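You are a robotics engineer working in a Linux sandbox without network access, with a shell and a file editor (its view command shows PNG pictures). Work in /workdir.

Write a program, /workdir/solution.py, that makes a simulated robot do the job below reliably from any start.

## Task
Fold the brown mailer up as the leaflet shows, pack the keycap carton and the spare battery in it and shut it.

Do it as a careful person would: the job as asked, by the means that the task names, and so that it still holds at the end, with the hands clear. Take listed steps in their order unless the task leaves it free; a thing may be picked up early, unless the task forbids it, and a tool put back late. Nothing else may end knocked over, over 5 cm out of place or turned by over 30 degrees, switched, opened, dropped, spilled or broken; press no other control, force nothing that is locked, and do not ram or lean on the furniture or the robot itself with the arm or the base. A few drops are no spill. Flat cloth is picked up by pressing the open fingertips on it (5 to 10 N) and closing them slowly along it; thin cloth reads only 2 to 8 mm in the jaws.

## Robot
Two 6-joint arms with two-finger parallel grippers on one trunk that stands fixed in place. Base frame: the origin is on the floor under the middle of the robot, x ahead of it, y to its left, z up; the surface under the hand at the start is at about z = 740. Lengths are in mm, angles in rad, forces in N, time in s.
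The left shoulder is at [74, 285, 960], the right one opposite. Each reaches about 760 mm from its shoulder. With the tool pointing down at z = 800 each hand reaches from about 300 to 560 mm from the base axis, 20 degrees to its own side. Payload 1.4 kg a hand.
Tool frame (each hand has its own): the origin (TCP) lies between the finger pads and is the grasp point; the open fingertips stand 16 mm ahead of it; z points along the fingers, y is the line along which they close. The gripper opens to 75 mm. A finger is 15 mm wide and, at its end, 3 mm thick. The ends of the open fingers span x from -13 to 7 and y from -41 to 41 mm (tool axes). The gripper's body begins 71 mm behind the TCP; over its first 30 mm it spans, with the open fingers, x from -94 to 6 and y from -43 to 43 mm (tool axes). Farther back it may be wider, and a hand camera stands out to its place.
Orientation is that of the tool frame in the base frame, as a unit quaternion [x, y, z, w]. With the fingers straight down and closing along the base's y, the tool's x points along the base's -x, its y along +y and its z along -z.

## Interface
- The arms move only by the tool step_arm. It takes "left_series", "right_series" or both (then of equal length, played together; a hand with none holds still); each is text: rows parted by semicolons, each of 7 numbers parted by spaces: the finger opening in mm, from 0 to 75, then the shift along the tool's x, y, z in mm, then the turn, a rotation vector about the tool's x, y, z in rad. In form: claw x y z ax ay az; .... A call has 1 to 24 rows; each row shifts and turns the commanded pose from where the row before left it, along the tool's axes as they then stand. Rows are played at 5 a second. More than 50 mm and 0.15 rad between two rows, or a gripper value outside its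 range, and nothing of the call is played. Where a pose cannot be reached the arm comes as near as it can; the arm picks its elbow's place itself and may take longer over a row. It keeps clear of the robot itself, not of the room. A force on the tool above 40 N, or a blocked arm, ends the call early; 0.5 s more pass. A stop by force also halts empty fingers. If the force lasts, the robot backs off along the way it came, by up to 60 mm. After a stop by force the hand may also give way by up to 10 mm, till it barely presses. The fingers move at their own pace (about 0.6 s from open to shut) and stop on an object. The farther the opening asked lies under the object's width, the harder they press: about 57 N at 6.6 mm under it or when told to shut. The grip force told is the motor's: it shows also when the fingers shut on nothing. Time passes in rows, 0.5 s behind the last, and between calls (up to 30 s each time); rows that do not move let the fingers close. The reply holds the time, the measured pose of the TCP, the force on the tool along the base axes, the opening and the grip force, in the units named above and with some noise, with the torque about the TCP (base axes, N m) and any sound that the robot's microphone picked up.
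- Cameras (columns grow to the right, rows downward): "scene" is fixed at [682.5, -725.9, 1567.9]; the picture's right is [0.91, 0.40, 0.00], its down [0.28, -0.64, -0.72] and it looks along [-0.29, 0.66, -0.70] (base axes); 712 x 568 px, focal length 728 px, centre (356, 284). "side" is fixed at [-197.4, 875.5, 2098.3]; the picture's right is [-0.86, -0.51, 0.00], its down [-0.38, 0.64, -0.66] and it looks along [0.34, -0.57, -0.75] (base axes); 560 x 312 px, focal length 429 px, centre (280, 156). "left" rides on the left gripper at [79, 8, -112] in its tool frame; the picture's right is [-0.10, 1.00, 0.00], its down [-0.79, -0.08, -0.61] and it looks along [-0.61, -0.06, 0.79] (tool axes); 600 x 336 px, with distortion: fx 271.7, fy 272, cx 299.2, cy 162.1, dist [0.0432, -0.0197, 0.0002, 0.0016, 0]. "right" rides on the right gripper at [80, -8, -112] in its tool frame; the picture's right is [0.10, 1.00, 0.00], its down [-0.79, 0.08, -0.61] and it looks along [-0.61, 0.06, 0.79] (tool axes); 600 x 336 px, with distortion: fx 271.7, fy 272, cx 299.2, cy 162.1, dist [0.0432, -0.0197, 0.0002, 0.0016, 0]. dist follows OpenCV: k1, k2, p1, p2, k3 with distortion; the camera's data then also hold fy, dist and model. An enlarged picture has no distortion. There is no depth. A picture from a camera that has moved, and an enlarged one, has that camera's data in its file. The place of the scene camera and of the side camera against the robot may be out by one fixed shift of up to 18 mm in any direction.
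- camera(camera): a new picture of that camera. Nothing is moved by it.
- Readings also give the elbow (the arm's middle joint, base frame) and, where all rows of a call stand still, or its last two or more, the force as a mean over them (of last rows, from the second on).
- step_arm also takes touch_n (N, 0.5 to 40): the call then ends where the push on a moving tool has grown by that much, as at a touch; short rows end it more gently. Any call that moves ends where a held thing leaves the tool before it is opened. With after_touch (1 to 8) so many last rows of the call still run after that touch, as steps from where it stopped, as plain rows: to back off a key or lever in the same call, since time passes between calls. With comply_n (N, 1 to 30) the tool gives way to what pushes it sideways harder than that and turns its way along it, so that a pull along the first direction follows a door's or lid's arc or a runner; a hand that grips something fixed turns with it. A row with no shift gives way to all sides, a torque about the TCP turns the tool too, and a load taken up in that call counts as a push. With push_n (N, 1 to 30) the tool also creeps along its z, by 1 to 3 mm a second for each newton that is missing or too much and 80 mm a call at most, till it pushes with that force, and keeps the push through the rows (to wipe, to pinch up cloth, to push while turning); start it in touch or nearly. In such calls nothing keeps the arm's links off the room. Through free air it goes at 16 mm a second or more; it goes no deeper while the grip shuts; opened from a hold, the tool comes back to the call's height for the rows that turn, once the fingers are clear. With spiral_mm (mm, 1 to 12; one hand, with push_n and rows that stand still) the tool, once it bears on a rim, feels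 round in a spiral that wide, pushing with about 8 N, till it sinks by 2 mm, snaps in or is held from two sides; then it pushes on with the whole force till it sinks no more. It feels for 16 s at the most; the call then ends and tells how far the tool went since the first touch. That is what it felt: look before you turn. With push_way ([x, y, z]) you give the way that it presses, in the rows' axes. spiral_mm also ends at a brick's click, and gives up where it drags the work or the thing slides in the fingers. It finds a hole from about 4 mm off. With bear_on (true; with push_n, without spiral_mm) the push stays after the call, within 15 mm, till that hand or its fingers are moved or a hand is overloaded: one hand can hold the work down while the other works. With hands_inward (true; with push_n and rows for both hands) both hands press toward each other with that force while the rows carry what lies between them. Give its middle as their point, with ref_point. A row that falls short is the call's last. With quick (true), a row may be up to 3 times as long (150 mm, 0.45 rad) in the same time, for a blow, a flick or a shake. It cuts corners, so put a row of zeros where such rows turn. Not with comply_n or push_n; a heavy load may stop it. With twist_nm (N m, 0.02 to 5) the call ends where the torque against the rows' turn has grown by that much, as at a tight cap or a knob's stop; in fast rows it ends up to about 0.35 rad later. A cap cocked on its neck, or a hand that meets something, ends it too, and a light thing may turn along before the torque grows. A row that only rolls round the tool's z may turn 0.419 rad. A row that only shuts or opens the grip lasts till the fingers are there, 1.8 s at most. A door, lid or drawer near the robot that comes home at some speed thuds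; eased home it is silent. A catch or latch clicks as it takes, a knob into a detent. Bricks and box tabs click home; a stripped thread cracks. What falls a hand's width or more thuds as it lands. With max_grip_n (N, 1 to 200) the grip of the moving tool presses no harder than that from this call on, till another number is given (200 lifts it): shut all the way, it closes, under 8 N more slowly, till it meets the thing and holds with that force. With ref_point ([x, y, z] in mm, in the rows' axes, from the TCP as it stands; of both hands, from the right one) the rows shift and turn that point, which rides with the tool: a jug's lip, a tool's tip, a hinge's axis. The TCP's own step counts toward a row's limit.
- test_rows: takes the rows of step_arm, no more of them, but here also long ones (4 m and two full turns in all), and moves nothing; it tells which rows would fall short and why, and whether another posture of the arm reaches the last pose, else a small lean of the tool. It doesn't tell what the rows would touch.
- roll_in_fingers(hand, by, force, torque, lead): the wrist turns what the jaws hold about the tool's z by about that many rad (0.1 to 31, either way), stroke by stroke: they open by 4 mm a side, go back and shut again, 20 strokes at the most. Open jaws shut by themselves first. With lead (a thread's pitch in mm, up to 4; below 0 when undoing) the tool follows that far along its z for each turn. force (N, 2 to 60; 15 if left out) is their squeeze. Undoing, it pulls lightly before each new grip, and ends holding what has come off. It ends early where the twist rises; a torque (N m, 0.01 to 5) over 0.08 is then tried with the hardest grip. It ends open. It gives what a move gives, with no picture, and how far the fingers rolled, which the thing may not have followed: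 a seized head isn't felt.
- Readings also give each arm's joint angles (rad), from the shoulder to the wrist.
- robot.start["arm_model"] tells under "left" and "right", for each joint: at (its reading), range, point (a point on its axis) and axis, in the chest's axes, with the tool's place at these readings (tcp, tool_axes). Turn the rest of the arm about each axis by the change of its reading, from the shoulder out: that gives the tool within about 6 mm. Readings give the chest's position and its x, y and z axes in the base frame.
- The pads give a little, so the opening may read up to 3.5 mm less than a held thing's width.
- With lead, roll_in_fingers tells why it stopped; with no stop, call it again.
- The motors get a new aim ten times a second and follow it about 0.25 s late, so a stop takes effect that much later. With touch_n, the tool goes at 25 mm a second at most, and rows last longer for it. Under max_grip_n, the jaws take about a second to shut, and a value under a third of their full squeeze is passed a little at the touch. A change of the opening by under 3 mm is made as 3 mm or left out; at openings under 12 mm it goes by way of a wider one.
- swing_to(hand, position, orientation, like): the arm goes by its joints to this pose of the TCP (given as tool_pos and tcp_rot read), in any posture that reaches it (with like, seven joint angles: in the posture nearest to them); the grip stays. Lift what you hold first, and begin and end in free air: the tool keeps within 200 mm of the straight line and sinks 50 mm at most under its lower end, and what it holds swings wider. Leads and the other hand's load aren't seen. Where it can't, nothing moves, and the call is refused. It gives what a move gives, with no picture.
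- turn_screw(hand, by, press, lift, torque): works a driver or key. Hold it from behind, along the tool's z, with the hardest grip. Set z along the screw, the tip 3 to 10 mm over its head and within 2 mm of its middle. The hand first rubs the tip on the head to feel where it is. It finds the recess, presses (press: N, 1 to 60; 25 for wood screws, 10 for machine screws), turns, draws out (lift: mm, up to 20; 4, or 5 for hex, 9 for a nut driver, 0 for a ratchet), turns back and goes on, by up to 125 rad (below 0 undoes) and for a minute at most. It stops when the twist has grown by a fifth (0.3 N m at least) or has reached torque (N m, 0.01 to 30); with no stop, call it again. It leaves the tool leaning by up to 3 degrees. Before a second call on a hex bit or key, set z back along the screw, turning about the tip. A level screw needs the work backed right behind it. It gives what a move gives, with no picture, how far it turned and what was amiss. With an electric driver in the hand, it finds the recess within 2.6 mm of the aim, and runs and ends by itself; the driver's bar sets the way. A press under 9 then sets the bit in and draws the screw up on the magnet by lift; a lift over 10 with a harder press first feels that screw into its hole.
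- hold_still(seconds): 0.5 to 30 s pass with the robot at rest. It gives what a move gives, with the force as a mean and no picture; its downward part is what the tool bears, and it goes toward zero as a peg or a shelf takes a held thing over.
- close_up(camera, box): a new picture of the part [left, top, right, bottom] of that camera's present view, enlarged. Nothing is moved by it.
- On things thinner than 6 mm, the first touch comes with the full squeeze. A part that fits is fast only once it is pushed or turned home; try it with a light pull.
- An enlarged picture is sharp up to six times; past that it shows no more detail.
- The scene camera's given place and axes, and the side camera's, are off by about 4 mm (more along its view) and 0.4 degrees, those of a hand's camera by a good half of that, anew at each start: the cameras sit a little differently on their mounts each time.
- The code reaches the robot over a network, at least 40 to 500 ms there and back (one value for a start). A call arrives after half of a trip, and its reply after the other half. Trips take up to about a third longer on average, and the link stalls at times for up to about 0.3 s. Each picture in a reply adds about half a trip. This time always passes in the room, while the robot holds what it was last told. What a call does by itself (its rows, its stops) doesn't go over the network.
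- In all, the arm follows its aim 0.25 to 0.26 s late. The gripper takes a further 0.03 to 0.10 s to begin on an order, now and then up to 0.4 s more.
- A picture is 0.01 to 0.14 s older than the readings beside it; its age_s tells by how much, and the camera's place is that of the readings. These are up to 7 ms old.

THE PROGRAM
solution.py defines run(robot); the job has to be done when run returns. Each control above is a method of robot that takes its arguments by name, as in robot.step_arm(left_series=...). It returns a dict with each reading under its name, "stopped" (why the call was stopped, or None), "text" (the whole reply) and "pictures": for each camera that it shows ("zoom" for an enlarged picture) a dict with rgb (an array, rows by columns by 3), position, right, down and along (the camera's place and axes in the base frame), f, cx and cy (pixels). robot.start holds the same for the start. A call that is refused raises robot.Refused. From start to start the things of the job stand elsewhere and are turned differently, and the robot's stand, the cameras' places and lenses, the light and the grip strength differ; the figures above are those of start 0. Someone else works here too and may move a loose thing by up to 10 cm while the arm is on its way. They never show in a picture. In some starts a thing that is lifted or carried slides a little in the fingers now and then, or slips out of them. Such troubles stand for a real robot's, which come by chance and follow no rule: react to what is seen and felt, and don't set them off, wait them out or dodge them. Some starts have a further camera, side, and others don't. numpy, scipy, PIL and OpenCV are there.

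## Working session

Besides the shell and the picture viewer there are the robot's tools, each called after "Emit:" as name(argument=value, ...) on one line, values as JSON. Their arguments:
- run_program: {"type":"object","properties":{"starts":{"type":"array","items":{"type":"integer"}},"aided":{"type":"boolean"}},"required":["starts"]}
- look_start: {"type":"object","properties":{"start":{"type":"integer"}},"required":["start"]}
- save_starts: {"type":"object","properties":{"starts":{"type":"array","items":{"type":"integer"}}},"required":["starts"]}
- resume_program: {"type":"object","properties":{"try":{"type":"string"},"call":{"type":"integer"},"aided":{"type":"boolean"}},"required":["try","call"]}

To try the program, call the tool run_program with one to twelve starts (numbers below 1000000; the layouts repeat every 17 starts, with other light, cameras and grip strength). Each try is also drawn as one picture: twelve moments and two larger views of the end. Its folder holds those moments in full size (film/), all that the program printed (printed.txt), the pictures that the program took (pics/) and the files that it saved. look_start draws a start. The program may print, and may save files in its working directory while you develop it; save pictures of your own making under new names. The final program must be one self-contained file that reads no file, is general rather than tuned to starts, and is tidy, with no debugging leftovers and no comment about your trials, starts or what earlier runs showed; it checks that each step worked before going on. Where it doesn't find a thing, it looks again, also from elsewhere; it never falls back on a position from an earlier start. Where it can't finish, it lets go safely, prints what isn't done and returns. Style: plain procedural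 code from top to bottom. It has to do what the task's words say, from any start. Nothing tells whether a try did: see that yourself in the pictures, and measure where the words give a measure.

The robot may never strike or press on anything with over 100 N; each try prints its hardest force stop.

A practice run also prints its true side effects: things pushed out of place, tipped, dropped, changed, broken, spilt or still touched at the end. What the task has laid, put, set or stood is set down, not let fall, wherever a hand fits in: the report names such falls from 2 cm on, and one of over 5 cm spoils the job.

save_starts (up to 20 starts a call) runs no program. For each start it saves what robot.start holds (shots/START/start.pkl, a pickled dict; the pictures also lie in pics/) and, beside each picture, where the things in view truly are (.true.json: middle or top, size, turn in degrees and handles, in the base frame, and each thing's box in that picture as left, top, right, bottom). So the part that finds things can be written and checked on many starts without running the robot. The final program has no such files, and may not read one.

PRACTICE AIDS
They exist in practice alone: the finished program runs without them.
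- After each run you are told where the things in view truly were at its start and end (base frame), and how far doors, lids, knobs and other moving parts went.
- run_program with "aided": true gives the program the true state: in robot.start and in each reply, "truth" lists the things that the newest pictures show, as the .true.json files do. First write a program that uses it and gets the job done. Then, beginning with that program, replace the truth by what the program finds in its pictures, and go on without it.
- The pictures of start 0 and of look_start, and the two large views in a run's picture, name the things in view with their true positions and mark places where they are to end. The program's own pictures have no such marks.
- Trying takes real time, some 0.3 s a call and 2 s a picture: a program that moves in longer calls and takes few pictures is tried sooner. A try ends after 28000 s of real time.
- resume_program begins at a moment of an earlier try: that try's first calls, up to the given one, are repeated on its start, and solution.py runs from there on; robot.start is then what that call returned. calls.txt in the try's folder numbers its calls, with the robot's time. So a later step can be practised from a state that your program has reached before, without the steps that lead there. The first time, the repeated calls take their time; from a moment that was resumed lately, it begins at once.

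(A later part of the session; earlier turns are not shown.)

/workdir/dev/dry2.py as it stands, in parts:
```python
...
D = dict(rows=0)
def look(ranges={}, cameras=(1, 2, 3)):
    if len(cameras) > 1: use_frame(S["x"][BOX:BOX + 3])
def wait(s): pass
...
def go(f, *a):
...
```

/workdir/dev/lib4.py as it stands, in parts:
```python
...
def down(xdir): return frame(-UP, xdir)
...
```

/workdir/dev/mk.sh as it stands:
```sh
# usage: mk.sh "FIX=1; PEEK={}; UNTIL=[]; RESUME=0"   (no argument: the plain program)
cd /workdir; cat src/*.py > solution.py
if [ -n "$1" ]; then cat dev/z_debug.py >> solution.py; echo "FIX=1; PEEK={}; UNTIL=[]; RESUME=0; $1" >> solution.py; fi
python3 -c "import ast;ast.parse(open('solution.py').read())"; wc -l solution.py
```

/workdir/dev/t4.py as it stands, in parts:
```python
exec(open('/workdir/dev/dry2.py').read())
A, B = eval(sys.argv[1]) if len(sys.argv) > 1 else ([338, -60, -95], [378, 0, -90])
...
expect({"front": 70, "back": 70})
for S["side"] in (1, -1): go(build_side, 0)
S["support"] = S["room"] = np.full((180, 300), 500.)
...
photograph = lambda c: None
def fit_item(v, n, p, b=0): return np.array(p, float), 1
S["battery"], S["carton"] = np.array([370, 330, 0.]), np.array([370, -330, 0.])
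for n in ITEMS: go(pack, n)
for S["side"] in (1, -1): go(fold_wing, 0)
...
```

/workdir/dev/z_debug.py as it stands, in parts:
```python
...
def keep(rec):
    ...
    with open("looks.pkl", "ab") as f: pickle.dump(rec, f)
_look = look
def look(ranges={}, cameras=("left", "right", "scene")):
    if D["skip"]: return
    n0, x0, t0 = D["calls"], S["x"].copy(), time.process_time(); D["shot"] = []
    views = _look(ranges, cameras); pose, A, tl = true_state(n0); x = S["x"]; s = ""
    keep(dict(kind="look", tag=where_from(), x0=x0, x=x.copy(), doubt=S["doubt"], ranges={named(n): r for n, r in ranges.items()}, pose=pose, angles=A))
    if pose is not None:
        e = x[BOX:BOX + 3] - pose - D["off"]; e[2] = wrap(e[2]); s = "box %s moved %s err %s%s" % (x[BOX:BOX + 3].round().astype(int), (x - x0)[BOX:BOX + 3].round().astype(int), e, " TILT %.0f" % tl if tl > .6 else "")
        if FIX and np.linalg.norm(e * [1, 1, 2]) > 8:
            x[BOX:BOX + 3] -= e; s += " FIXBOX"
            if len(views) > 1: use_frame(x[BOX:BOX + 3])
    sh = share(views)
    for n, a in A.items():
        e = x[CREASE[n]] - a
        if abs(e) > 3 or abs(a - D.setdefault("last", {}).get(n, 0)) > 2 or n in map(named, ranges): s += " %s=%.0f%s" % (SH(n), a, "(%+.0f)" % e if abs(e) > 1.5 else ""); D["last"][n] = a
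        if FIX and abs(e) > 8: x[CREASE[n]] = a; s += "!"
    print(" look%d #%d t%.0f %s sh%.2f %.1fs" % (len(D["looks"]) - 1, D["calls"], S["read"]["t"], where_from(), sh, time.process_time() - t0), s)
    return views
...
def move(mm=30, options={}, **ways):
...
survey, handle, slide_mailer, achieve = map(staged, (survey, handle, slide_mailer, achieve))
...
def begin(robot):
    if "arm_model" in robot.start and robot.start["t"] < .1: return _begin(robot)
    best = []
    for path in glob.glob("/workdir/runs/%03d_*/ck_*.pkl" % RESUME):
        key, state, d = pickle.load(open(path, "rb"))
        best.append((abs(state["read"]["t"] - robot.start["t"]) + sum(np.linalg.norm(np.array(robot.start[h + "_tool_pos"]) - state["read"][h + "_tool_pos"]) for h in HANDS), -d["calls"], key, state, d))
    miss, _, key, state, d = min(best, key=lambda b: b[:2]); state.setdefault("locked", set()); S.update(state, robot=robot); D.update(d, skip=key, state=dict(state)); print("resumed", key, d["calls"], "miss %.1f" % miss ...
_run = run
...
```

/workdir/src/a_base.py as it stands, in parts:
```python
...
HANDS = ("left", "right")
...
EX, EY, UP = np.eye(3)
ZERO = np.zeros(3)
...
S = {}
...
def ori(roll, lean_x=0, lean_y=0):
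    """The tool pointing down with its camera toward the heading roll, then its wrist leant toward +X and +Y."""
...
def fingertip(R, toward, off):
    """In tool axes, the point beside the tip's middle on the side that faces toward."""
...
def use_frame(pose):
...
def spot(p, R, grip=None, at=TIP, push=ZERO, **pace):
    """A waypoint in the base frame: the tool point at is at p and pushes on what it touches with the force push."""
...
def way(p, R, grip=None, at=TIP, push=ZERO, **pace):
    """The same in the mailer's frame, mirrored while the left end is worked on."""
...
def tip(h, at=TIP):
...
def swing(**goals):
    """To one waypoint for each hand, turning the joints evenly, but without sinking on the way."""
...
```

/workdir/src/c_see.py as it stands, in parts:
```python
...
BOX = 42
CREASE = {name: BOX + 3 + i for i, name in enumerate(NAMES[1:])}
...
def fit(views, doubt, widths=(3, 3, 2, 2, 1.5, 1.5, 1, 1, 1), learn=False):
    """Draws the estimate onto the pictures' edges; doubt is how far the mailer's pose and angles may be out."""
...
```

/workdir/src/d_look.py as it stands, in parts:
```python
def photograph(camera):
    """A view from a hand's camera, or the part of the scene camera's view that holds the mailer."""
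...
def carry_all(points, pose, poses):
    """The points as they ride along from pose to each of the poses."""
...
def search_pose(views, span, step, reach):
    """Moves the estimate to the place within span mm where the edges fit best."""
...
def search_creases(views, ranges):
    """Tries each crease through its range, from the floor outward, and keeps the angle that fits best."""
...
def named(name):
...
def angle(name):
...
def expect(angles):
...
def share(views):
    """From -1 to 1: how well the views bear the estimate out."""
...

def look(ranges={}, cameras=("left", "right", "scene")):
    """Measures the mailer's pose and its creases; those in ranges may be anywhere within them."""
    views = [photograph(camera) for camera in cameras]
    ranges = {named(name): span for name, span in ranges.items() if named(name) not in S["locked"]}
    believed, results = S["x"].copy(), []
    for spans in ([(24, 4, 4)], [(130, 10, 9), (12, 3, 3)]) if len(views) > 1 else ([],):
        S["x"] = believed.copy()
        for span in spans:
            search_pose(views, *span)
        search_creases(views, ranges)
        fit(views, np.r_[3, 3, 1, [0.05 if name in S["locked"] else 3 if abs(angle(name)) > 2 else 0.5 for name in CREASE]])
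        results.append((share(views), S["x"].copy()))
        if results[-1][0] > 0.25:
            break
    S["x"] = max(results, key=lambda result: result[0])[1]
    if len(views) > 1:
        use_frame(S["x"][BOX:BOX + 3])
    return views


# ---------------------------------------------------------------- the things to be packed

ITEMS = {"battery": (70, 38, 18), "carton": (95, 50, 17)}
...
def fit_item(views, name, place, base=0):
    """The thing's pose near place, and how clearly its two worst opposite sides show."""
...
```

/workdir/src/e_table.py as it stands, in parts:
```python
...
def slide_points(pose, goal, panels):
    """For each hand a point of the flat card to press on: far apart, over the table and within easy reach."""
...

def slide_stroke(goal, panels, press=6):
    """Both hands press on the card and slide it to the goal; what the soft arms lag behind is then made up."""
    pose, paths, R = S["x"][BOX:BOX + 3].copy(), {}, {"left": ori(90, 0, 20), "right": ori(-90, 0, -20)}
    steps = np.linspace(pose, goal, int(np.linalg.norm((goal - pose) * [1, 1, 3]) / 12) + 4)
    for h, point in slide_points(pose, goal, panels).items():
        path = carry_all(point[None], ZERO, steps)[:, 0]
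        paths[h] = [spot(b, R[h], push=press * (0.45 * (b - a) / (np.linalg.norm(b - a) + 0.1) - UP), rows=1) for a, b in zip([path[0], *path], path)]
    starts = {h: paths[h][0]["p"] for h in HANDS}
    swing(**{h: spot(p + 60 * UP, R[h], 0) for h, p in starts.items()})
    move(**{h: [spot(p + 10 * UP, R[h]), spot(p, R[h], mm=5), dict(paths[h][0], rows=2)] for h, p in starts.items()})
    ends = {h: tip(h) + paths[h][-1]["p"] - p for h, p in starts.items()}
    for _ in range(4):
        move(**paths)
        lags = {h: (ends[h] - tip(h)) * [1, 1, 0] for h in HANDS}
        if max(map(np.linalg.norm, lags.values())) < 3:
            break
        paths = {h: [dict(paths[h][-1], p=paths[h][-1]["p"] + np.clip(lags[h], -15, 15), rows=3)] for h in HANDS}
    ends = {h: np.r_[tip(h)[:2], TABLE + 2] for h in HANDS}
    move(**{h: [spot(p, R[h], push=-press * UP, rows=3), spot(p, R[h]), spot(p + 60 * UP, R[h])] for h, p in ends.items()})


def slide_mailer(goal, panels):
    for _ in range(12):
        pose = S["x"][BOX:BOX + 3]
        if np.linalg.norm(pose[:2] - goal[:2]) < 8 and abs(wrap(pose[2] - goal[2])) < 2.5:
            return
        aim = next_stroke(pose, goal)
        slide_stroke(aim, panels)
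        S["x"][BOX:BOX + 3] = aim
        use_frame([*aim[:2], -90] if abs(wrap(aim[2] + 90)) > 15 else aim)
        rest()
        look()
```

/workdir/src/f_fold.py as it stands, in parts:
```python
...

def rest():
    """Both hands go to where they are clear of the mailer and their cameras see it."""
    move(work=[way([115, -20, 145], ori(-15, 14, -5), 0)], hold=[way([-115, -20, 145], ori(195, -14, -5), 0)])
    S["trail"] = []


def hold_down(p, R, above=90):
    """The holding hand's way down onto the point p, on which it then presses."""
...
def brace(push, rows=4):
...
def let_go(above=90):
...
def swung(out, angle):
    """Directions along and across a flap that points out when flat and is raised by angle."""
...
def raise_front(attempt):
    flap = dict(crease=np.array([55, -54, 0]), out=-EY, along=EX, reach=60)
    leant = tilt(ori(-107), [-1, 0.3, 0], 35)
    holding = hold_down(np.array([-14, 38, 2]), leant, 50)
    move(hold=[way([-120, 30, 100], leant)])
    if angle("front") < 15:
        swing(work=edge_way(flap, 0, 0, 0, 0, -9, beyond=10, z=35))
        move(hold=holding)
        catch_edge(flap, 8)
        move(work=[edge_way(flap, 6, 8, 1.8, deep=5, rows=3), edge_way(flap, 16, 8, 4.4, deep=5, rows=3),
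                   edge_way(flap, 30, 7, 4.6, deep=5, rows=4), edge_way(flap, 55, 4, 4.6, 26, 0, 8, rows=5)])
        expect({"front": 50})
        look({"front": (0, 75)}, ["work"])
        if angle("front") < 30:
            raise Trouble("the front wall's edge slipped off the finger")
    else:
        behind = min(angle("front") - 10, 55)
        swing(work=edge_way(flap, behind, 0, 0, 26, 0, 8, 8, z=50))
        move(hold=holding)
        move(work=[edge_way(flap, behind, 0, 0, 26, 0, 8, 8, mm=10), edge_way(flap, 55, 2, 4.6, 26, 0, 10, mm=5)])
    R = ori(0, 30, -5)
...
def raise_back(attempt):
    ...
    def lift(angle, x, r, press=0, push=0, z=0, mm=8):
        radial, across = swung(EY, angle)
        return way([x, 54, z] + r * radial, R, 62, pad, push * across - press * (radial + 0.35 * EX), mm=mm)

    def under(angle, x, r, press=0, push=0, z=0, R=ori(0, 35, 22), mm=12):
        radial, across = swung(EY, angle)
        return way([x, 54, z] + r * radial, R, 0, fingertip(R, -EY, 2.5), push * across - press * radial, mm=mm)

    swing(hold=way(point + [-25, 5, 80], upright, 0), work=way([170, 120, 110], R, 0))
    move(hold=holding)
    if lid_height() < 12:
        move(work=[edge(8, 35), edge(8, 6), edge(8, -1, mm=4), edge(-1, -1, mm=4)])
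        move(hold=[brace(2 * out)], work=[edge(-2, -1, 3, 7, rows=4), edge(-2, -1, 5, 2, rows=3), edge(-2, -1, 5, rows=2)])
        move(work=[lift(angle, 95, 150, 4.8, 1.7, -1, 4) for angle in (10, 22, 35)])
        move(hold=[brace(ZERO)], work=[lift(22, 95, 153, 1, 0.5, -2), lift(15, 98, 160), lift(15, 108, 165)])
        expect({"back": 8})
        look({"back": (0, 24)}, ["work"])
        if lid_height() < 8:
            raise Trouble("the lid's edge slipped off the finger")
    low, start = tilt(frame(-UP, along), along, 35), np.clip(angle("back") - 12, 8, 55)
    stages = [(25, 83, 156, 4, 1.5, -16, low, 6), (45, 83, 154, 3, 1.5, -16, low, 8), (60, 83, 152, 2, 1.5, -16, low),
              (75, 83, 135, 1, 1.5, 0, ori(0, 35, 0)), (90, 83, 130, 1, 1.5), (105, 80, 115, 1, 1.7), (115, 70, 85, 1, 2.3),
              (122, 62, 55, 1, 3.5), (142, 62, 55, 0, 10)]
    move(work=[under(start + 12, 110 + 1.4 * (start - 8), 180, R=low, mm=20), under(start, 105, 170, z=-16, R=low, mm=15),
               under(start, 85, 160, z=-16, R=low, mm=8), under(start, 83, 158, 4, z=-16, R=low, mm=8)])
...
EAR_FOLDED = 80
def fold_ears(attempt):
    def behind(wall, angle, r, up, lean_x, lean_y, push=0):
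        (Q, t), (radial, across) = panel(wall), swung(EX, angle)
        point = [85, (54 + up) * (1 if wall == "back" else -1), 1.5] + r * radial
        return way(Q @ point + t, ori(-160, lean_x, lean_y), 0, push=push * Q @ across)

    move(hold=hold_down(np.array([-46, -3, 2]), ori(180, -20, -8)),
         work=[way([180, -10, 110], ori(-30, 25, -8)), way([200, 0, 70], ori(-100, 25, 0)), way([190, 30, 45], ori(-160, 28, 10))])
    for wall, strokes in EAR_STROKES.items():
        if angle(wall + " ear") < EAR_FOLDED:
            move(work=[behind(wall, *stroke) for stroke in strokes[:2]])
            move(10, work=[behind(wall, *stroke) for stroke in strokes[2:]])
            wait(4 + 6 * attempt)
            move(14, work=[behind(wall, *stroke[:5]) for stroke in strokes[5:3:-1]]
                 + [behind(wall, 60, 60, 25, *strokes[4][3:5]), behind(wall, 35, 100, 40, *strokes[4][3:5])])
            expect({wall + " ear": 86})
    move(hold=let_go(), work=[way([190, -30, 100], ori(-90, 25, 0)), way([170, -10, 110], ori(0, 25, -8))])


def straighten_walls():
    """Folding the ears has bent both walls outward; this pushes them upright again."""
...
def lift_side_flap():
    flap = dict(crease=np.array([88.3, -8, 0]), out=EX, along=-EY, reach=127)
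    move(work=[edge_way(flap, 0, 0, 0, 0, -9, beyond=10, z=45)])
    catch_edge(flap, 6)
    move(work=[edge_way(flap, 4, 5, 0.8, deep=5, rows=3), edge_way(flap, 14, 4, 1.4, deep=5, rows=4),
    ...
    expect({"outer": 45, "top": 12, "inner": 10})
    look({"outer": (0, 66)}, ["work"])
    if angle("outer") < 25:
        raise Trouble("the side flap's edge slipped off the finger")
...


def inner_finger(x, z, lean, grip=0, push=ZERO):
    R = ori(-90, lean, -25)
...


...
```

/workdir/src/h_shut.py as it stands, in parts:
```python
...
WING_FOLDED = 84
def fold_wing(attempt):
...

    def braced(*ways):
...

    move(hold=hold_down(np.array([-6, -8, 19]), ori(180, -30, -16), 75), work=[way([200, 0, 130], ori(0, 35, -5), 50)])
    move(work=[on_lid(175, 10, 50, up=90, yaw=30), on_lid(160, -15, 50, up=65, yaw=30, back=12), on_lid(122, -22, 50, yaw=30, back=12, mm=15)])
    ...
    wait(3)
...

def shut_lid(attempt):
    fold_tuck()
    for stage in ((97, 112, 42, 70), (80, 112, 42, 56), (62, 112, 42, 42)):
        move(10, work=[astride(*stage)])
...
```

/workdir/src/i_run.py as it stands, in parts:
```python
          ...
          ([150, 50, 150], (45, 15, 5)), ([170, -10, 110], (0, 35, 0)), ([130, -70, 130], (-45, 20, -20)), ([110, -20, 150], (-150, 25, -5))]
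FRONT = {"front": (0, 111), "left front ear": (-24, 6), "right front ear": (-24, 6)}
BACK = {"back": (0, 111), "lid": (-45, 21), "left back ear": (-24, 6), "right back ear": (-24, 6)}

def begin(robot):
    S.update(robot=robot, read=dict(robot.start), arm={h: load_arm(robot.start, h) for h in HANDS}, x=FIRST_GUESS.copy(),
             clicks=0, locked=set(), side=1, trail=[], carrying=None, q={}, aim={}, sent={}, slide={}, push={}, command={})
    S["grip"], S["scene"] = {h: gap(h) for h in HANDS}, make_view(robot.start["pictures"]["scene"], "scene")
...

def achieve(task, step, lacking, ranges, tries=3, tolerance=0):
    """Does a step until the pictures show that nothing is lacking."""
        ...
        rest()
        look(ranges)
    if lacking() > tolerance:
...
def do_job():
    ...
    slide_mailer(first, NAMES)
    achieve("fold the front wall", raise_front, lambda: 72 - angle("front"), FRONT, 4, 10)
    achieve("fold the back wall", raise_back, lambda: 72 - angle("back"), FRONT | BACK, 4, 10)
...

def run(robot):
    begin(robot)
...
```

View /workdir/pics/v.png

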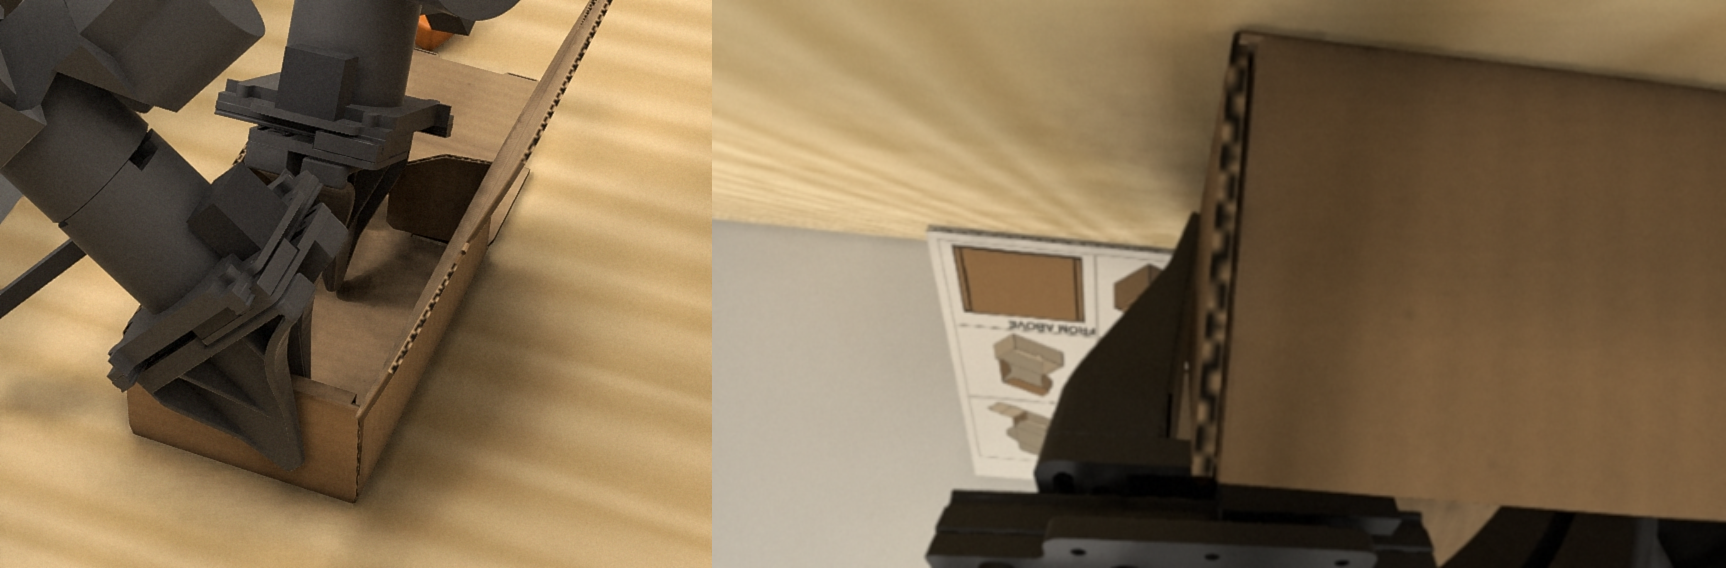

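```bash
cd /workdir; python3 - <<'E'
def sub(f, a, b, n=1):
    s=open(f).read(); assert s.count(a)>=1, (f,a); open(f,'w').write(s.replace(a,b) if n==0 else s.replace(a,b,n))
T='src/e_table.py'
s=open(T).read(); i=s.index('def slide_stroke'); j=s.index('def slide_mailer')
s=s[:i]+'''def slide_stroke(goal, panels):
    """Both hands slide the card to the goal, the one with the longer way pressing harder; then they make up for their lag."""
    pose, R = S["x"][BOX:BOX + 3].copy(), {"left": ori(90, 0, 20), "right": ori(-90, 0, -20)}
    steps = np.linspace(pose, goal, int(np.linalg.norm((goal - pose) * [1, 1, 3]) / 12) + 4)
    paths = {h: carry_all(point[None], ZERO, steps)[:, 0] for h, point in slide_points(pose, goal, panels).items()}
    swing(**{h: spot(paths[h][0] + 60 * UP, R[h], 0) for h in HANDS})
    move(**{h: [spot(path[0] + 10 * UP, R[h]), spot(path[0], R[h], mm=5), spot(path[0], R[h], push=-4 * UP, rows=2)] for h, path in paths.items()})
    lengths, ways, press = {h: np.linalg.norm(path[-1] - path[0]) for h, path in paths.items()}, {}, {}
    for h in HANDS:
        path = paths[h] = paths[h] + tip(h) - paths[h][0]
        press[h] = 6 + 7 * lengths[h] / max(lengths.values())
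        ways[h] = [spot(path[0], R[h], push=-press[h] * UP, rows=3)]
        for i, (a, b) in enumerate(zip(path, path[1:]), 1):
            ways[h].append(spot(b, R[h], push=press[h] * (0.35 * (b - a) / (np.linalg.norm(b - a) + 0.1) - UP), rows=3 if i == 1 else 1))
    for _ in range(4):
        move(**ways)
        lags = {h: (paths[h][-1] - tip(h)) * [1, 1, 0] for h in HANDS}
        if max(map(np.linalg.norm, lags.values())) < 4:
            break
        ways = {h: [dict(ways[h][-1], p=ways[h][-1]["p"] + np.clip(lags[h], -15, 15), rows=3)] for h in HANDS}
    move(**{h: [spot(tip(h), R[h], push=-press[h] * UP, rows=3), spot(tip(h), R[h]), spot(tip(h) + 60 * UP, R[h])] for h in HANDS})


'''+s[j:]
open(T,'w').write(s)
F='src/f_fold.py'
s=open(F).read(); i=s.index('def inner_finger')
s=s[:i]+'''def side_finger(which, x, z, lean, grip=0, push=ZERO):
    """One fingertip of the hand that reaches over the side wall from the front: the inner (-1) or the outer one (1)."""
    R = ori(-90, lean, -25)
    return way([x, 4, z], R, grip, fingertip(R, which * EX, grip / 2), push, on_pad=True)


def roll_side_wall():
    """The fingers push the side flap upright; then, opening, they roll its end over and down."""
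    def outside(angle, r, lean, push=0, grip=0):
        radial, across = swung(EX, angle)
        return side_finger(1 if grip else -1, *([88.3, 0, 1.5] + r * radial - 3 * across)[::2], lean, grip, push * across)

    def rolled(angle, lean, grip, push_x, push_z):
        radial, across = swung(EX, 90 + angle)
        point = [88.3 - 6.8 * angle / 150, 0, 62.5] + 45 * radial - 2 * across
        return side_finger(-1, *point[::2], lean, grip, np.array([push_x, 0, push_z]))

    now, bent = angle("outer"), angle("top") > 30
    suspect({"outer": (0, 96), "top": (45, 90), "inner": (54, 108)})
    if bent:
        move(work=[side_finger(1, 200, 110, 35, 75), side_finger(1, 180, 35, 35, 75), outside(now - 15, 55, 35, 0, 75)])
        move(10, work=[outside(now, 48, 35, 2, 75), outside(max(now, 70), 46, 35, 3, 75), outside(90, 46, 35, 3.5, 75), outside(90, 44, 20, 3, 68)])
    else:
        move(work=[way([215, 0, 130], ori(-90, 25, -25), 0), outside(now - 22, 135, 28), outside(now - 14, 105, 28)])
        move(12, work=[outside(now, 105, 28, 1), outside(70, 105, 25, 1.6), outside(90, 106, 22, 2)])
        move(10, work=[rolled(20, 18, 12, -3.3, -1.2), rolled(45, 14, 45, -2.5, -2.5), rolled(65, 12, 64, -1.5, -3.2), rolled(90, 12, 62, 0, -3.5)])
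    move(8, work=[rolled(105, 11, 56, -1, -3.4), rolled(120, 10, 50, -1.5, -3), rolled(135, 9, 42, -2, -2.5), rolled(150, 8, 32, -2.5, -2)])


def lock_side_wall():
    """The palm presses on the rolled wall while the fingers pinch it together, so that its tabs click into the floor."""
    def palm(x, z, grip, push, **pace):
        return way([x, -29, z], ori(-90, 0, -48), grip, [6, 0, -71], push, **pace)

    move(5, work=[palm(77, 72, 29, [-2, 1.5, -1])])
    move(work=[palm(78, 65, 28, [-1.5, 0, -8], rows=5)])
    move(options=dict(max_grip_n=20), work=[palm(85, 65, 0, -12 * UP, rows=5), palm(85, 64, 0, -18 * UP, rows=6)])
    move(options=dict(max_grip_n=200), work=[palm(85, 64, 16, -19 * UP, rows=3), palm(85, 64, 16, -19 * UP, rows=3)])
    move(hold=[brace(ZERO, 6)], work=[palm(85, 66, 16, ZERO, rows=6), palm(85, 70, 32, ZERO, rows=2), way([85, 0, 90], ori(-90, 0, -25))])
    expect({"outer": 90, "top": 90, "inner": 90, "front ear": 90, "back ear": 90, "front": 90, "back": 89})


def build_side(attempt):
    suspect({"lid": LID_BACK, "outer": (0, 60)})
    move(hold=hold_down(np.array([-28, 0, 2]), ori(180, -32, -3)), work=[way([180, -10, 130], ori(0, 25, -8))])
    if angle("outer") < 20 and angle("top") < 30:
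        straighten_walls()
        lift_side_flap()
    roll_side_wall()
    lock_side_wall()
    if S["clicks"] >= 2:
        S["locked"] |= {named(name) for name in ("front ear", "back ear", "outer", "top", "inner")}
    move(hold=let_go(), work=[way([140, -10, 120], ori(-45, 20, -15), 0)])


'''
open(F,'w').write(s)
sub(F,'''def rest():''','''LID_BACK = (-45, 21)


def rest():''')
sub(F,'''    holding = hold_down(np.array([-14, 38, 2]), leant, 50)
''','''    holding = hold_down(np.array([-14, 38, 2]), leant, 50)
    suspect({"front": (0, 111), "left front ear": (-24, 6), "right front ear": (-24, 6)})
''')
sub(F,'''    swing(hold=way(point + [-25, 5, 80], upright, 0), work''','''    suspect({"front": (54, 99), "back": (0, 111), "lid": LID_BACK, "left back ear": (-24, 6), "right back ear": (-24, 6)})
    swing(hold=way(point + [-25, 5, 80], upright, 0), work''')
sub(F,'''    move(hold=hold_down(np.array([-46, -3, 2]), ori(180, -20, -8)),
''','''    suspect({"front": (48, 99), "back": (48, 99), "lid": LID_BACK, "front ear": (-15, 120), "back ear": (-15, 120)})
    move(hold=hold_down(np.array([-46, -3, 2]), ori(180, -20, -8)),
''')
sub(F,'look({"front": (0, 75)}, ["work"])','glance({"front": (0, 75)})')
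sub(F,'look({"back": (0, 24)}, ["work"])','glance({"back": (0, 24)})')
sub(F,'look({"outer": (0, 66)}, ["work"])','glance({"outer": (0, 66)})')
H='src/h_shut.py'
sub(H,'''    move(hold=hold_down(np.array([-6, -8, 19])''','''    suspect({"lid": LID_BACK, "wing": (0, 120)})
    move(hold=hold_down(np.array([-6, -8, 19])''')
sub(H,'''def shut_lid(attempt):
''','''def shut_lid(attempt):
    suspect({"lid": (-30, 93), "tuck": (0, 111)})
''')
D='src/d_look.py'
s=open(D).read(); i=s.index('def look(ranges'); j=s.index('# ---------------------------------------------------------------- the things')
s=s[:i]+'''def suspect(ranges):
    """Notes creases that the next look has to search for, each with the range that it may be in."""
    S["ranges"].update({named(name): span for name, span in ranges.items()})


def measure(views, ranges):
    search_creases(views, {name: span for name, span in ranges.items() if name not in S["locked"]})
    fit(views, np.r_[3, 3, 1, [0.05 if name in S["locked"] else 3 if abs(angle(name)) > 2 else 0.5 for name in CREASE]])


def glance(ranges):
    """Measures creases with the working hand's camera alone."""
    measure([photograph("work")], {named(name): span for name, span in ranges.items()})


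def look():
    """Measures the mailer's pose and its creases with three cameras; searches farther where they fit badly."""
    views, believed, results = [photograph(camera) for camera in ("left", "right", "scene")], S["x"].copy(), []
    for spans in ([(24, 4, 4)], [(130, 10, 9), (12, 3, 3)]):
        S["x"] = believed.copy()
        for span in spans:
            search_pose(views, *span)
        measure(views, S["ranges"])
        results.append((share(views), S["x"].copy()))
        if results[-1][0] > 0.4:
            break
    S["x"], S["ranges"] = max(results, key=lambda result: result[0])[1], {}
    use_frame(S["x"][BOX:BOX + 3])
    return views


'''+s[j:]
open(D,'w').write(s)
I='src/i_run.py'
s=open(I).read(); i=s.index('FRONT = {'); j=s.index('def begin'); s=s[:i].rstrip()+'\n\n\n'+s[j:]
i=s.index('    achieve("fold the front wall"'); j=s.index('def run(')
s=s[:i]+'''    achieve("fold the front wall", raise_front, lambda: 72 - angle("front"), 4, 10)
    achieve("fold the back wall", raise_back, lambda: 72 - angle("back"), 4, 10)
    slide_mailer(second, ["left inner", "left top", "left outer", "right inner", "right top", "right outer"])
    for S["side"] in (1, -1):
        achieve("fold the ears", fold_ears, lambda: EAR_FOLDED - min(angle("front ear"), angle("back ear")), 3, 15)
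    for S["side"] in (1, -1):
        S["clicks"] = 0
        achieve("lock the side wall", build_side, lambda: named("inner") not in S["locked"], 4)
    for name in ITEMS:
        handle(name, pack, packed)
    for S["side"] in (1, -1):
        achieve("fold the lid's wing", fold_wing, lambda: WING_FOLDED - angle("wing"), 3, 4)
    achieve("shut the lid", shut_lid, lambda: 85 - angle("lid"), 1)


'''+s[j:]
s=s.replace('lacking, ranges, tries=3,','lacking, tries,').replace('look(ranges)','look()').replace('locked=set(),','locked=set(), ranges={},')
open(I,'w').write(s)
Z='dev/z_debug.py'
sub(Z,'''_look = look
def look(ranges={}, cameras=("left", "right", "scene")):
    if D["skip"]: return
    n0, x0, t0 = D["calls"], S["x"].copy(), time.process_time(); D["shot"] = []
    views = _look(ranges, cameras); pose''','''_look, _glance, _measure = look, glance, measure
def measure(views, ranges): D["views"] = views; _measure(views, ranges)
def look(): return logged_look(None)
def glance(ranges): logged_look(ranges)
def where_from(n=2): return "%s:%d" % (sys._getframe(n).f_code.co_name, sys._getframe(n).f_lineno)
def logged_look(given):
    if D["skip"]: return
    n0, x0, t0 = D["calls"], S["x"].copy(), time.process_time(); D["shot"] = []; ranges = given or dict(S["ranges"])
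    _glance(given) if given else _look(); views = D["views"]; pose''')
sub(Z,'keep(dict(kind="look", tag=where_from()','keep(dict(kind="look", locked=set(S["locked"]), tag=where_from(3)'); sub(Z,'S["read"]["t"], where_from(), sh','S["read"]["t"], where_from(3), sh')
sub(Z,'state.setdefault("locked", set());','state.setdefault("locked", set()); state.setdefault("ranges", {});')
sub('dev/dry2.py','''def look(ranges={}, cameras=(1, 2, 3)):
    if len(cameras) > 1: use_frame(S["x"][BOX:BOX + 3])''','''def look(): use_frame(S["x"][BOX:BOX + 3])
def glance(r): pass''')
sub('dev/t4.py','for n in ITEMS: go(pack, n)','S["locked"] = {"left inner"}\nfor n, S["side"] in zip(ITEMS, (-1, 1)): go(pack, n)')
sub('dev/t4.py','def fit_item(v, n, p, b=0): return np.array(p, float), 1','def fit_item(v, n, p, b=0): return (np.array(p, float) if abs(p[2]) < 400 else np.r_[p[:2], 0 if n == "battery" else 90]), 1')
sub('dev/t4.py','for S["side"] in (1, -1): go(build_side, 0)','for S["side"] in (1, -1): go(build_side, 0); expect({"outer": 51, "top": 52, "inner": 62}); go(build_side, 1)')
E
python3 dev/t4.py | cut -c1-220 | sed -n '/build_side/,$p' | head -90
```

```text
build_side 1
  straighten_walls:1096 rows 19 r:rightwing 4@2
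  straighten_walls:1100 rows 14 r:front 1@2
  catch_edge:963 rows 7 r:rightwing 4@4
  catch_edge:966 rows 8 r:rightwing 4@0
  roll_side_wall:1143 rows 9 r:rightinner 2@8
  roll_side_wall:1144 rows 12 r:rightinner -1@0
  roll_side_wall:1145 rows 8 gap21@7
  roll_side_wall:1146 rows 8 gap20@0 r:rightfrontear 2@7 r:rightbackear 2@7
  lock_side_wall:1154 rows 6 r:rightbackear 1@5 r:rightfrontear 2@0
  lock_side_wall:1155 rows 5 r:rightbackear 1@0 r:rightfrontear 2@0
  lock_side_wall:1156 rows 11 r:rightbackear -1@2 r:rightfrontear -1@2
  lock_side_wall:1157 rows 6 r:rightbackear -1@0 r:rightfrontear -0@0
  lock_side_wall:1158 rows 12 r:rightfrontear 3@4 r:rightbackear 3@4
build_side 1
  roll_side_wall:1141 rows 9 gap18@8 r:righttop -1@2 r:rightinner -1@4
  roll_side_wall:1146 rows 9 gap19@0 r:rightinner -1@8 r:rightfrontear 5@8 r:rightbackear 6@8
  lock_side_wall:1154 rows 6 r:rightinner -1@0 r:rightbackear 5@5 r:rightfrontear 5@5
  lock_side_wall:1155 rows 5 r:rightinner -1@0 r:rightouter 3@4 r:rightbackear 5@0 r:rightfrontear 5@2
  lock_side_wall:1156 rows 11 r:rightbackear -1@8 r:rightinner -1@4 r:rightfrontear -1@4 r:rightouter 4@0
  lock_side_wall:1157 rows 6 r:rightinner -1@2 r:rightbackear 2@0 r:rightfrontear 2@0 r:rightouter 2@2
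  lock_side_wall:1158 rows 12 r:rightinner -1@2 r:rightouter 2@6
build_side -1
  build_side:1164 rows 13 r:righttop 5@8 r:rightinner 6@8
  lift_side_flap:1107 rows 14 l:leftwing 5@13
  catch_edge:961 rows 5 l:leftwing 5@0
  catch_edge:963 rows 7 r:righttop 5@0 r:rightinner 6@0
  catch_edge:966 rows 8 l:leftwing 3@2
  lift_side_flap:1115 rows 6 r:righttop 5@0 r:rightinner 6@0
  roll_side_wall:1143 rows 9 l:leftinner 2@8
  roll_side_wall:1144 rows 12 l:leftinner -1@0
  roll_side_wall:1145 rows 8 gap21@7
  roll_side_wall:1146 rows 8 gap20@0 l:leftfrontear 2@7 l:leftbackear 2@7
  lock_side_wall:1154 rows 6 l:leftbackear 1@5 l:leftfrontear 2@0
  lock_side_wall:1155 rows 5 l:leftbackear 1@0 l:leftfrontear 2@2
  lock_side_wall:1156 rows 11 l:leftfrontear -1@2 l:leftbackear -1@2
  lock_side_wall:1157 rows 6 l:leftbackear -1@0 l:leftfrontear -1@0
  lock_side_wall:1158 rows 12 l:leftbackear 3@0 l:leftfrontear 3@0 r:righttop 5@0 r:rightinner 6@0
  build_side:1172 rows 8 r:righttop 5@0 r:rightinner 6@0
build_side -1
  build_side:1164 rows 13 r:righttop 5@8 r:rightinner 6@8
  roll_side_wall:1141 rows 9 gap18@8 l:lefttop -1@2 l:leftinner -1@4
  roll_side_wall:1146 rows 9 gap19@0 l:leftinner -1@8 l:leftfrontear 5@8 l:leftbackear 6@8
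  lock_side_wall:1154 rows 6 l:leftinner -1@0 l:leftbackear 5@5 l:leftfrontear 5@5
  lock_side_wall:1155 rows 5 l:leftinner -1@0 l:leftouter 3@4 l:leftbackear 5@0 l:leftfrontear 5@2
  lock_side_wall:1156 rows 11 l:leftbackear -1@8 l:leftinner -1@4 l:leftfrontear -1@4 l:leftouter 4@0
  lock_side_wall:1157 rows 6 l:leftinner -1@2 l:leftbackear 2@0 l:leftfrontear 2@0 l:leftouter 2@2
  lock_side_wall:1158 rows 12 l:leftinner -1@2 l:leftouter 2@6 r:righttop 5@0 r:rightinner 6@0
  build_side:1172 rows 8 r:righttop 5@0 r:rightinner 6@0
pack -1
  locate:1222 rows 11 x171
  TROUBLE the battery is not in the fingers [('pack', 1321), ('pick_up', 1251)]
pack 1
  TROUBLE the carton is not in the fingers [('pack', 1321), ('pick_up', 1251)]
fold_wing 1
  braced:1355 rows 14 r:rightwing -0@2
  braced:1355 rows 15 r:rightwing -1@10 r:tuck -1@12 r:lid -1@12
  braced:1355 rows 7 r:rightwing -1@2 r:lid 1@0 r:tuck 2@0
  fold_wing:1367 rows 5 r:rightwing -0@0
fold_wing -1
  braced:1355 rows 14 l:leftwing -0@2
  braced:1355 rows 15 l:leftwing -1@10 l:tuck -1@12 l:lid -1@12
  braced:1355 rows 7 l:leftwing -1@2 l:lid 1@0 l:tuck 2@0
  fold_wing:1367 rows 5 l:leftwing -0@0
shut_lid -1
  fold_tuck:1403 rows 8 l:tuck -0@2
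  fold_tuck:1406 rows 16 l:tuck 3@0
  fold_tuck:1408 rows 10 r:tuck -1@8
  fold_tuck:1409 rows 5 r:tuck 3@0
  fold_tuck:1411 rows 2 r:tuck -1@0 r:lid -1@1 r:rightwing 3@1
  shut_lid:1419 rows 3 r:lid -1@0 r:tuck -1@0 r:rightwing -1@0
  shut_lid:1419 rows 3 r:rightwing -1@2 r:tuck -0@2
  shut_lid:1419 rows 4 r:rightwing -1@0 r:tuck -1@0
  shut_lid:1420 rows 8 r:rightwing -1@4
  shut_lid:1427 rows 9 r:rightwing 2@0
{'rows': 1939}
```

```bash
cd /workdir; sed -i 's/^gap0 = gap; gap = .*/gap = lambda h: 2; held = lambda n: True/' dev/t4.py; python3 dev/t4.py | cut -c1-220 | sed -n '/^pack/,/fold_wing/p' | head -30; bash dev/mk.sh 'PEEK={k:("work",) for k in ("roll_side_wall","lock_side_wall","fold_wing")}; PEEK.update(fold_tuck=("left",), shut_lid=("left",), slide_stroke=("scene",), lock_side_wall=("scene",)); UNTIL=["front wall"]; RESUME=69'
```

```text
pack -1
  locate:1222 rows 11 x171
  set_down:1263 rows 10 l:leftinner 4@4 l:lefttop 4@4
pack 1
  set_down:1260 rows 3 r:tuck 6@2
  set_down:1263 rows 10 r:tuck 6@0
fold_wing 1
1638 solution.py
```

Emit:
resume_program(try="069_start5", call=249, aided=true)

```text
start 5: the program ran to its end; ended at 705 s after 107 calls; force stops 0; side effects: none; picture: runs/072_start5/film.png
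truly, at the start (base frame, mm): brown mailer middle [495.0, 5.0, 741.0], turned 118.0 degrees; keycap carton middle [457.0, -424.0, 748.0], turned -98.0 degrees; brown mailer inside top [491.0, 3.0, 743.0], turned 118.0 degrees; spare battery middle [529.0, 231.0, 749.0], turned -106.0 degrees; brown mailer tuck flap middle [277.0, -111.0, 741.0], turned to -0.0 degrees (shut 90.0, open 0.0); brown mailer lid middle [347.0, -74.0, 741.0], turned to -0.0 degrees (shut 90.0, open 0.0); brown mailer left lid wing middle [394.0, -162.0, 741.0], turned to 0.0 degrees (shut 90.0, open 0.0); brown mailer right lid wing middle [300.0, 14.0, 741.0], turned to 0.0 degrees (shut 90.0, open 0.0); brown mailer back wall middle [420.0, -35.0, 741.0], turned to -0.0 degrees (shut 90.0, open 0.0); brown mailer left back ear middle [473.0, -130.0, 741.0], turned to 0.0 degrees (shut 90.0, open 0.0); brown mailer right back ear middle [370.0, 62.0, 741.0], turned to 0.0 degrees (shut 90.0, open 0.0); brown mailer left outer wall middle [551.0, -100.0, 741.0], turned to -0.0 degrees (shut 90.0, open 0.0); brown mailer right inner wall middle [407.0, 169.0, 741.0], turned to 0.0 degrees (shut 90.0, open 0.0); brown mailer left wall top middle [567.0, -129.0, 741.0], turned to 0.0 degrees (shut 90.0, open 0.0); pass stamp middle [0.0, 690.0, 889.0], turned 0.0 degrees; brown mailer left inner wall middle [583.0, -159.0, 741.0], turned to 0.0 degrees (shut 90.0, open 0.0)
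truly, at the end (base frame, mm): brown mailer middle [395.0, -7.0, 741.0], turned -89.0 degrees; keycap carton middle [457.0, -424.0, 748.0], turned -98.0 degrees; brown mailer inside top [399.0, -7.0, 743.0], turned -89.0 degrees; spare battery middle [384.0, 331.0, 749.0], turned -180.0 degrees; brown mailer right inner wall middle [396.0, -102.0, 805.0], turned to 55.2 degrees (shut 90.0, open 0.0); brown mailer right wall top middle [396.0, -132.0, 793.0], turned to 55.9 degrees (shut 90.0, open 0.0); brown mailer left lid wing middle [477.0, 93.0, 850.0], turned to 0.2 degrees (shut 90.0, open 0.0); brown mailer right lid wing middle [479.0, -105.0, 850.0], turned to 0.4 degrees (shut 90.0, open 0.0); brown mailer right front ear middle [364.0, -92.0, 772.0], turned to 89.4 degrees (shut 90.0, open 0.0); brown mailer right outer wall middle [396.0, -114.0, 766.0], turned to 51.9 degrees (shut 90.0, open 0.0); brown mailer left front ear middle [362.0, 73.0, 772.0], turned to 101.1 degrees (shut 90.0, open 0.0); brown mailer right back ear middle [429.0, -92.0, 773.0], turned to 87.7 degrees (shut 90.0, open 0.0); brown mailer left back ear middle [427.0, 77.0, 773.0], turned to 93.4 degrees (shut 90.0, open 0.0); brown mailer left outer wall middle [394.0, 112.0, 742.0], turned to 0.1 degrees (shut 90.0, open 0.0); brown mailer left wall top middle [393.0, 146.0, 742.0], turned to -0.1 degrees (shut 90.0, open 0.0); brown mailer lid middle [478.0, -6.0, 849.0], turned to -20.2 degrees (shut 90.0, open 0.0)
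truly, parts that move: brown mailer tuck flap turns from 90 (shut) to 0 (open) degrees: -0 at the start, -1.2 to -0 on the way, -1.2 at the end; brown mailer lid turns from 90 (shut) to 0 (open) degrees: -0 at the start, -22.2 to -0 on the way, -20.2 at the end; brown mailer left lid wing turns from 90 (shut) to 0 (open) degrees: 0 at the start, 0 to 0.2 on the way, 0.2 at the end; brown mailer right lid wing turns from 90 (shut) to 0 (open) degrees: 0 at the start, 0 to 1.1 on the way, 0.4 at the end; brown mailer back wall turns from 90 (shut) to 0 (open) degrees: -0 at the start, -0 to 86 on the way, 84.2 at the end; brown mailer left back ear turns from 90 (shut) to 0 (open) degrees: 0 at the start, 0 to 93.6 on the way, 93.4 at the end; brown mailer right back ear turns from 90 (shut) to 0 (open) degrees: 0 at the start, 0 to 96.8 on the way, 87.7 at the end; brown mailer left outer wall turns from 90 (shut) to 0 (open) degrees: -0 at the start, -0 to 0.1 on the way, 0.1 at the end
```

Emit:
resume_program(try="069_start5", call=41, aided=true)

```text
start 5: the program ran to its end; ended at 259 s after 131 calls; force stops 0; side effects: none; picture: runs/073_start5/film.png
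truly, at the start (base frame, mm): brown mailer middle [495.0, 5.0, 741.0], turned 118.0 degrees; keycap carton middle [457.0, -424.0, 748.0], turned -98.0 degrees; brown mailer inside top [491.0, 3.0, 743.0], turned 118.0 degrees; spare battery middle [529.0, 231.0, 749.0], turned -106.0 degrees; brown mailer tuck flap middle [277.0, -111.0, 741.0], turned to -0.0 degrees (shut 90.0, open 0.0); brown mailer lid middle [347.0, -74.0, 741.0], turned to -0.0 degrees (shut 90.0, open 0.0); brown mailer left lid wing middle [394.0, -162.0, 741.0], turned to 0.0 degrees (shut 90.0, open 0.0); brown mailer right lid wing middle [300.0, 14.0, 741.0], turned to 0.0 degrees (shut 90.0, open 0.0); brown mailer back wall middle [420.0, -35.0, 741.0], turned to -0.0 degrees (shut 90.0, open 0.0); brown mailer left back ear middle [473.0, -130.0, 741.0], turned to 0.0 degrees (shut 90.0, open 0.0); brown mailer right back ear middle [370.0, 62.0, 741.0], turned to 0.0 degrees (shut 90.0, open 0.0); brown mailer left outer wall middle [551.0, -100.0, 741.0], turned to -0.0 degrees (shut 90.0, open 0.0); brown mailer right inner wall middle [407.0, 169.0, 741.0], turned to 0.0 degrees (shut 90.0, open 0.0); brown mailer left wall top middle [567.0, -129.0, 741.0], turned to 0.0 degrees (shut 90.0, open 0.0); pass stamp middle [0.0, 690.0, 889.0], turned 0.0 degrees; brown mailer left inner wall middle [583.0, -159.0, 741.0], turned to 0.0 degrees (shut 90.0, open 0.0)
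truly, at the end (base frame, mm): brown mailer middle [352.0, -57.0, 742.0], turned -97.0 degrees; keycap carton middle [457.0, -424.0, 748.0], turned -98.0 degrees; brown mailer inside top [356.0, -57.0, 743.0], turned -97.0 degrees; spare battery middle [384.0, 331.0, 749.0], turned -180.0 degrees; brown mailer right outer wall middle [338.0, -175.0, 742.0], turned to -0.0 degrees (shut 90.0, open 0.0); brown mailer left outer wall middle [367.0, 61.0, 742.0], turned to -0.0 degrees (shut 90.0, open 0.0); brown mailer right wall top middle [334.0, -208.0, 742.0], turned to -0.1 degrees (shut 90.0, open 0.0); brown mailer left wall top middle [371.0, 95.0, 742.0], turned to -0.1 degrees (shut 90.0, open 0.0); brown mailer left front ear middle [283.0, 61.0, 742.0], turned to 0.2 degrees (shut 90.0, open 0.0); brown mailer right front ear middle [256.0, -154.0, 742.0], turned to 0.1 degrees (shut 90.0, open 0.0); brown mailer right inner wall middle [329.0, -241.0, 741.0], turned to 0.1 degrees (shut 90.0, open 0.0); brown mailer left inner wall middle [375.0, 128.0, 742.0], turned to 0.2 degrees (shut 90.0, open 0.0); brown mailer right back ear middle [421.0, -175.0, 742.0], turned to 0.2 degrees (shut 90.0, open 0.0); brown mailer left back ear middle [448.0, 41.0, 742.0], turned to 0.3 degrees (shut 90.0, open 0.0); brown mailer front wall middle [269.0, -46.0, 742.0], turned to 0.1 degrees (shut 90.0, open 0.0); brown mailer back wall middle [436.0, -67.0, 742.0], turned to -0.0 degrees (shut 90.0, open 0.0)
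truly, parts that move: brown mailer tuck flap turns from 90 (shut) to 0 (open) degrees: -0 at the start, -0.1 to 0.5 on the way, 0.3 at the end; brown mailer lid turns from 90 (shut) to 0 (open) degrees: -0 at the start, -0.2 to 0.1 on the way, 0.1 at the end; brown mailer left lid wing turns from 90 (shut) to 0 (open) degrees: 0 at the start, -0.1 to 0.3 on the way, 0.3 at the end; brown mailer right lid wing turns from 90 (shut) to 0 (open) degrees: 0 at the start, -0.1 to 0.2 on the way, 0 at the end; brown mailer back wall turns from 90 (shut) to 0 (open) degrees: -0 at the start, -0.1 to 0.1 on the way, -0 at the end; brown mailer left back ear turns from 90 (shut) to 0 (open) degrees: 0 at the start, 0 to 0.3 on the way, 0.3 at the end; brown mailer right back ear turns from 90 (shut) to 0 (open) degrees: 0 at the start, 0 to 0.2 on the way, 0.2 at the end; brown mailer left outer wall turns from 90 (shut) to 0 (open) degrees: -0 at the start, -0.1 to 0.1 on the way, -0 at the end
```

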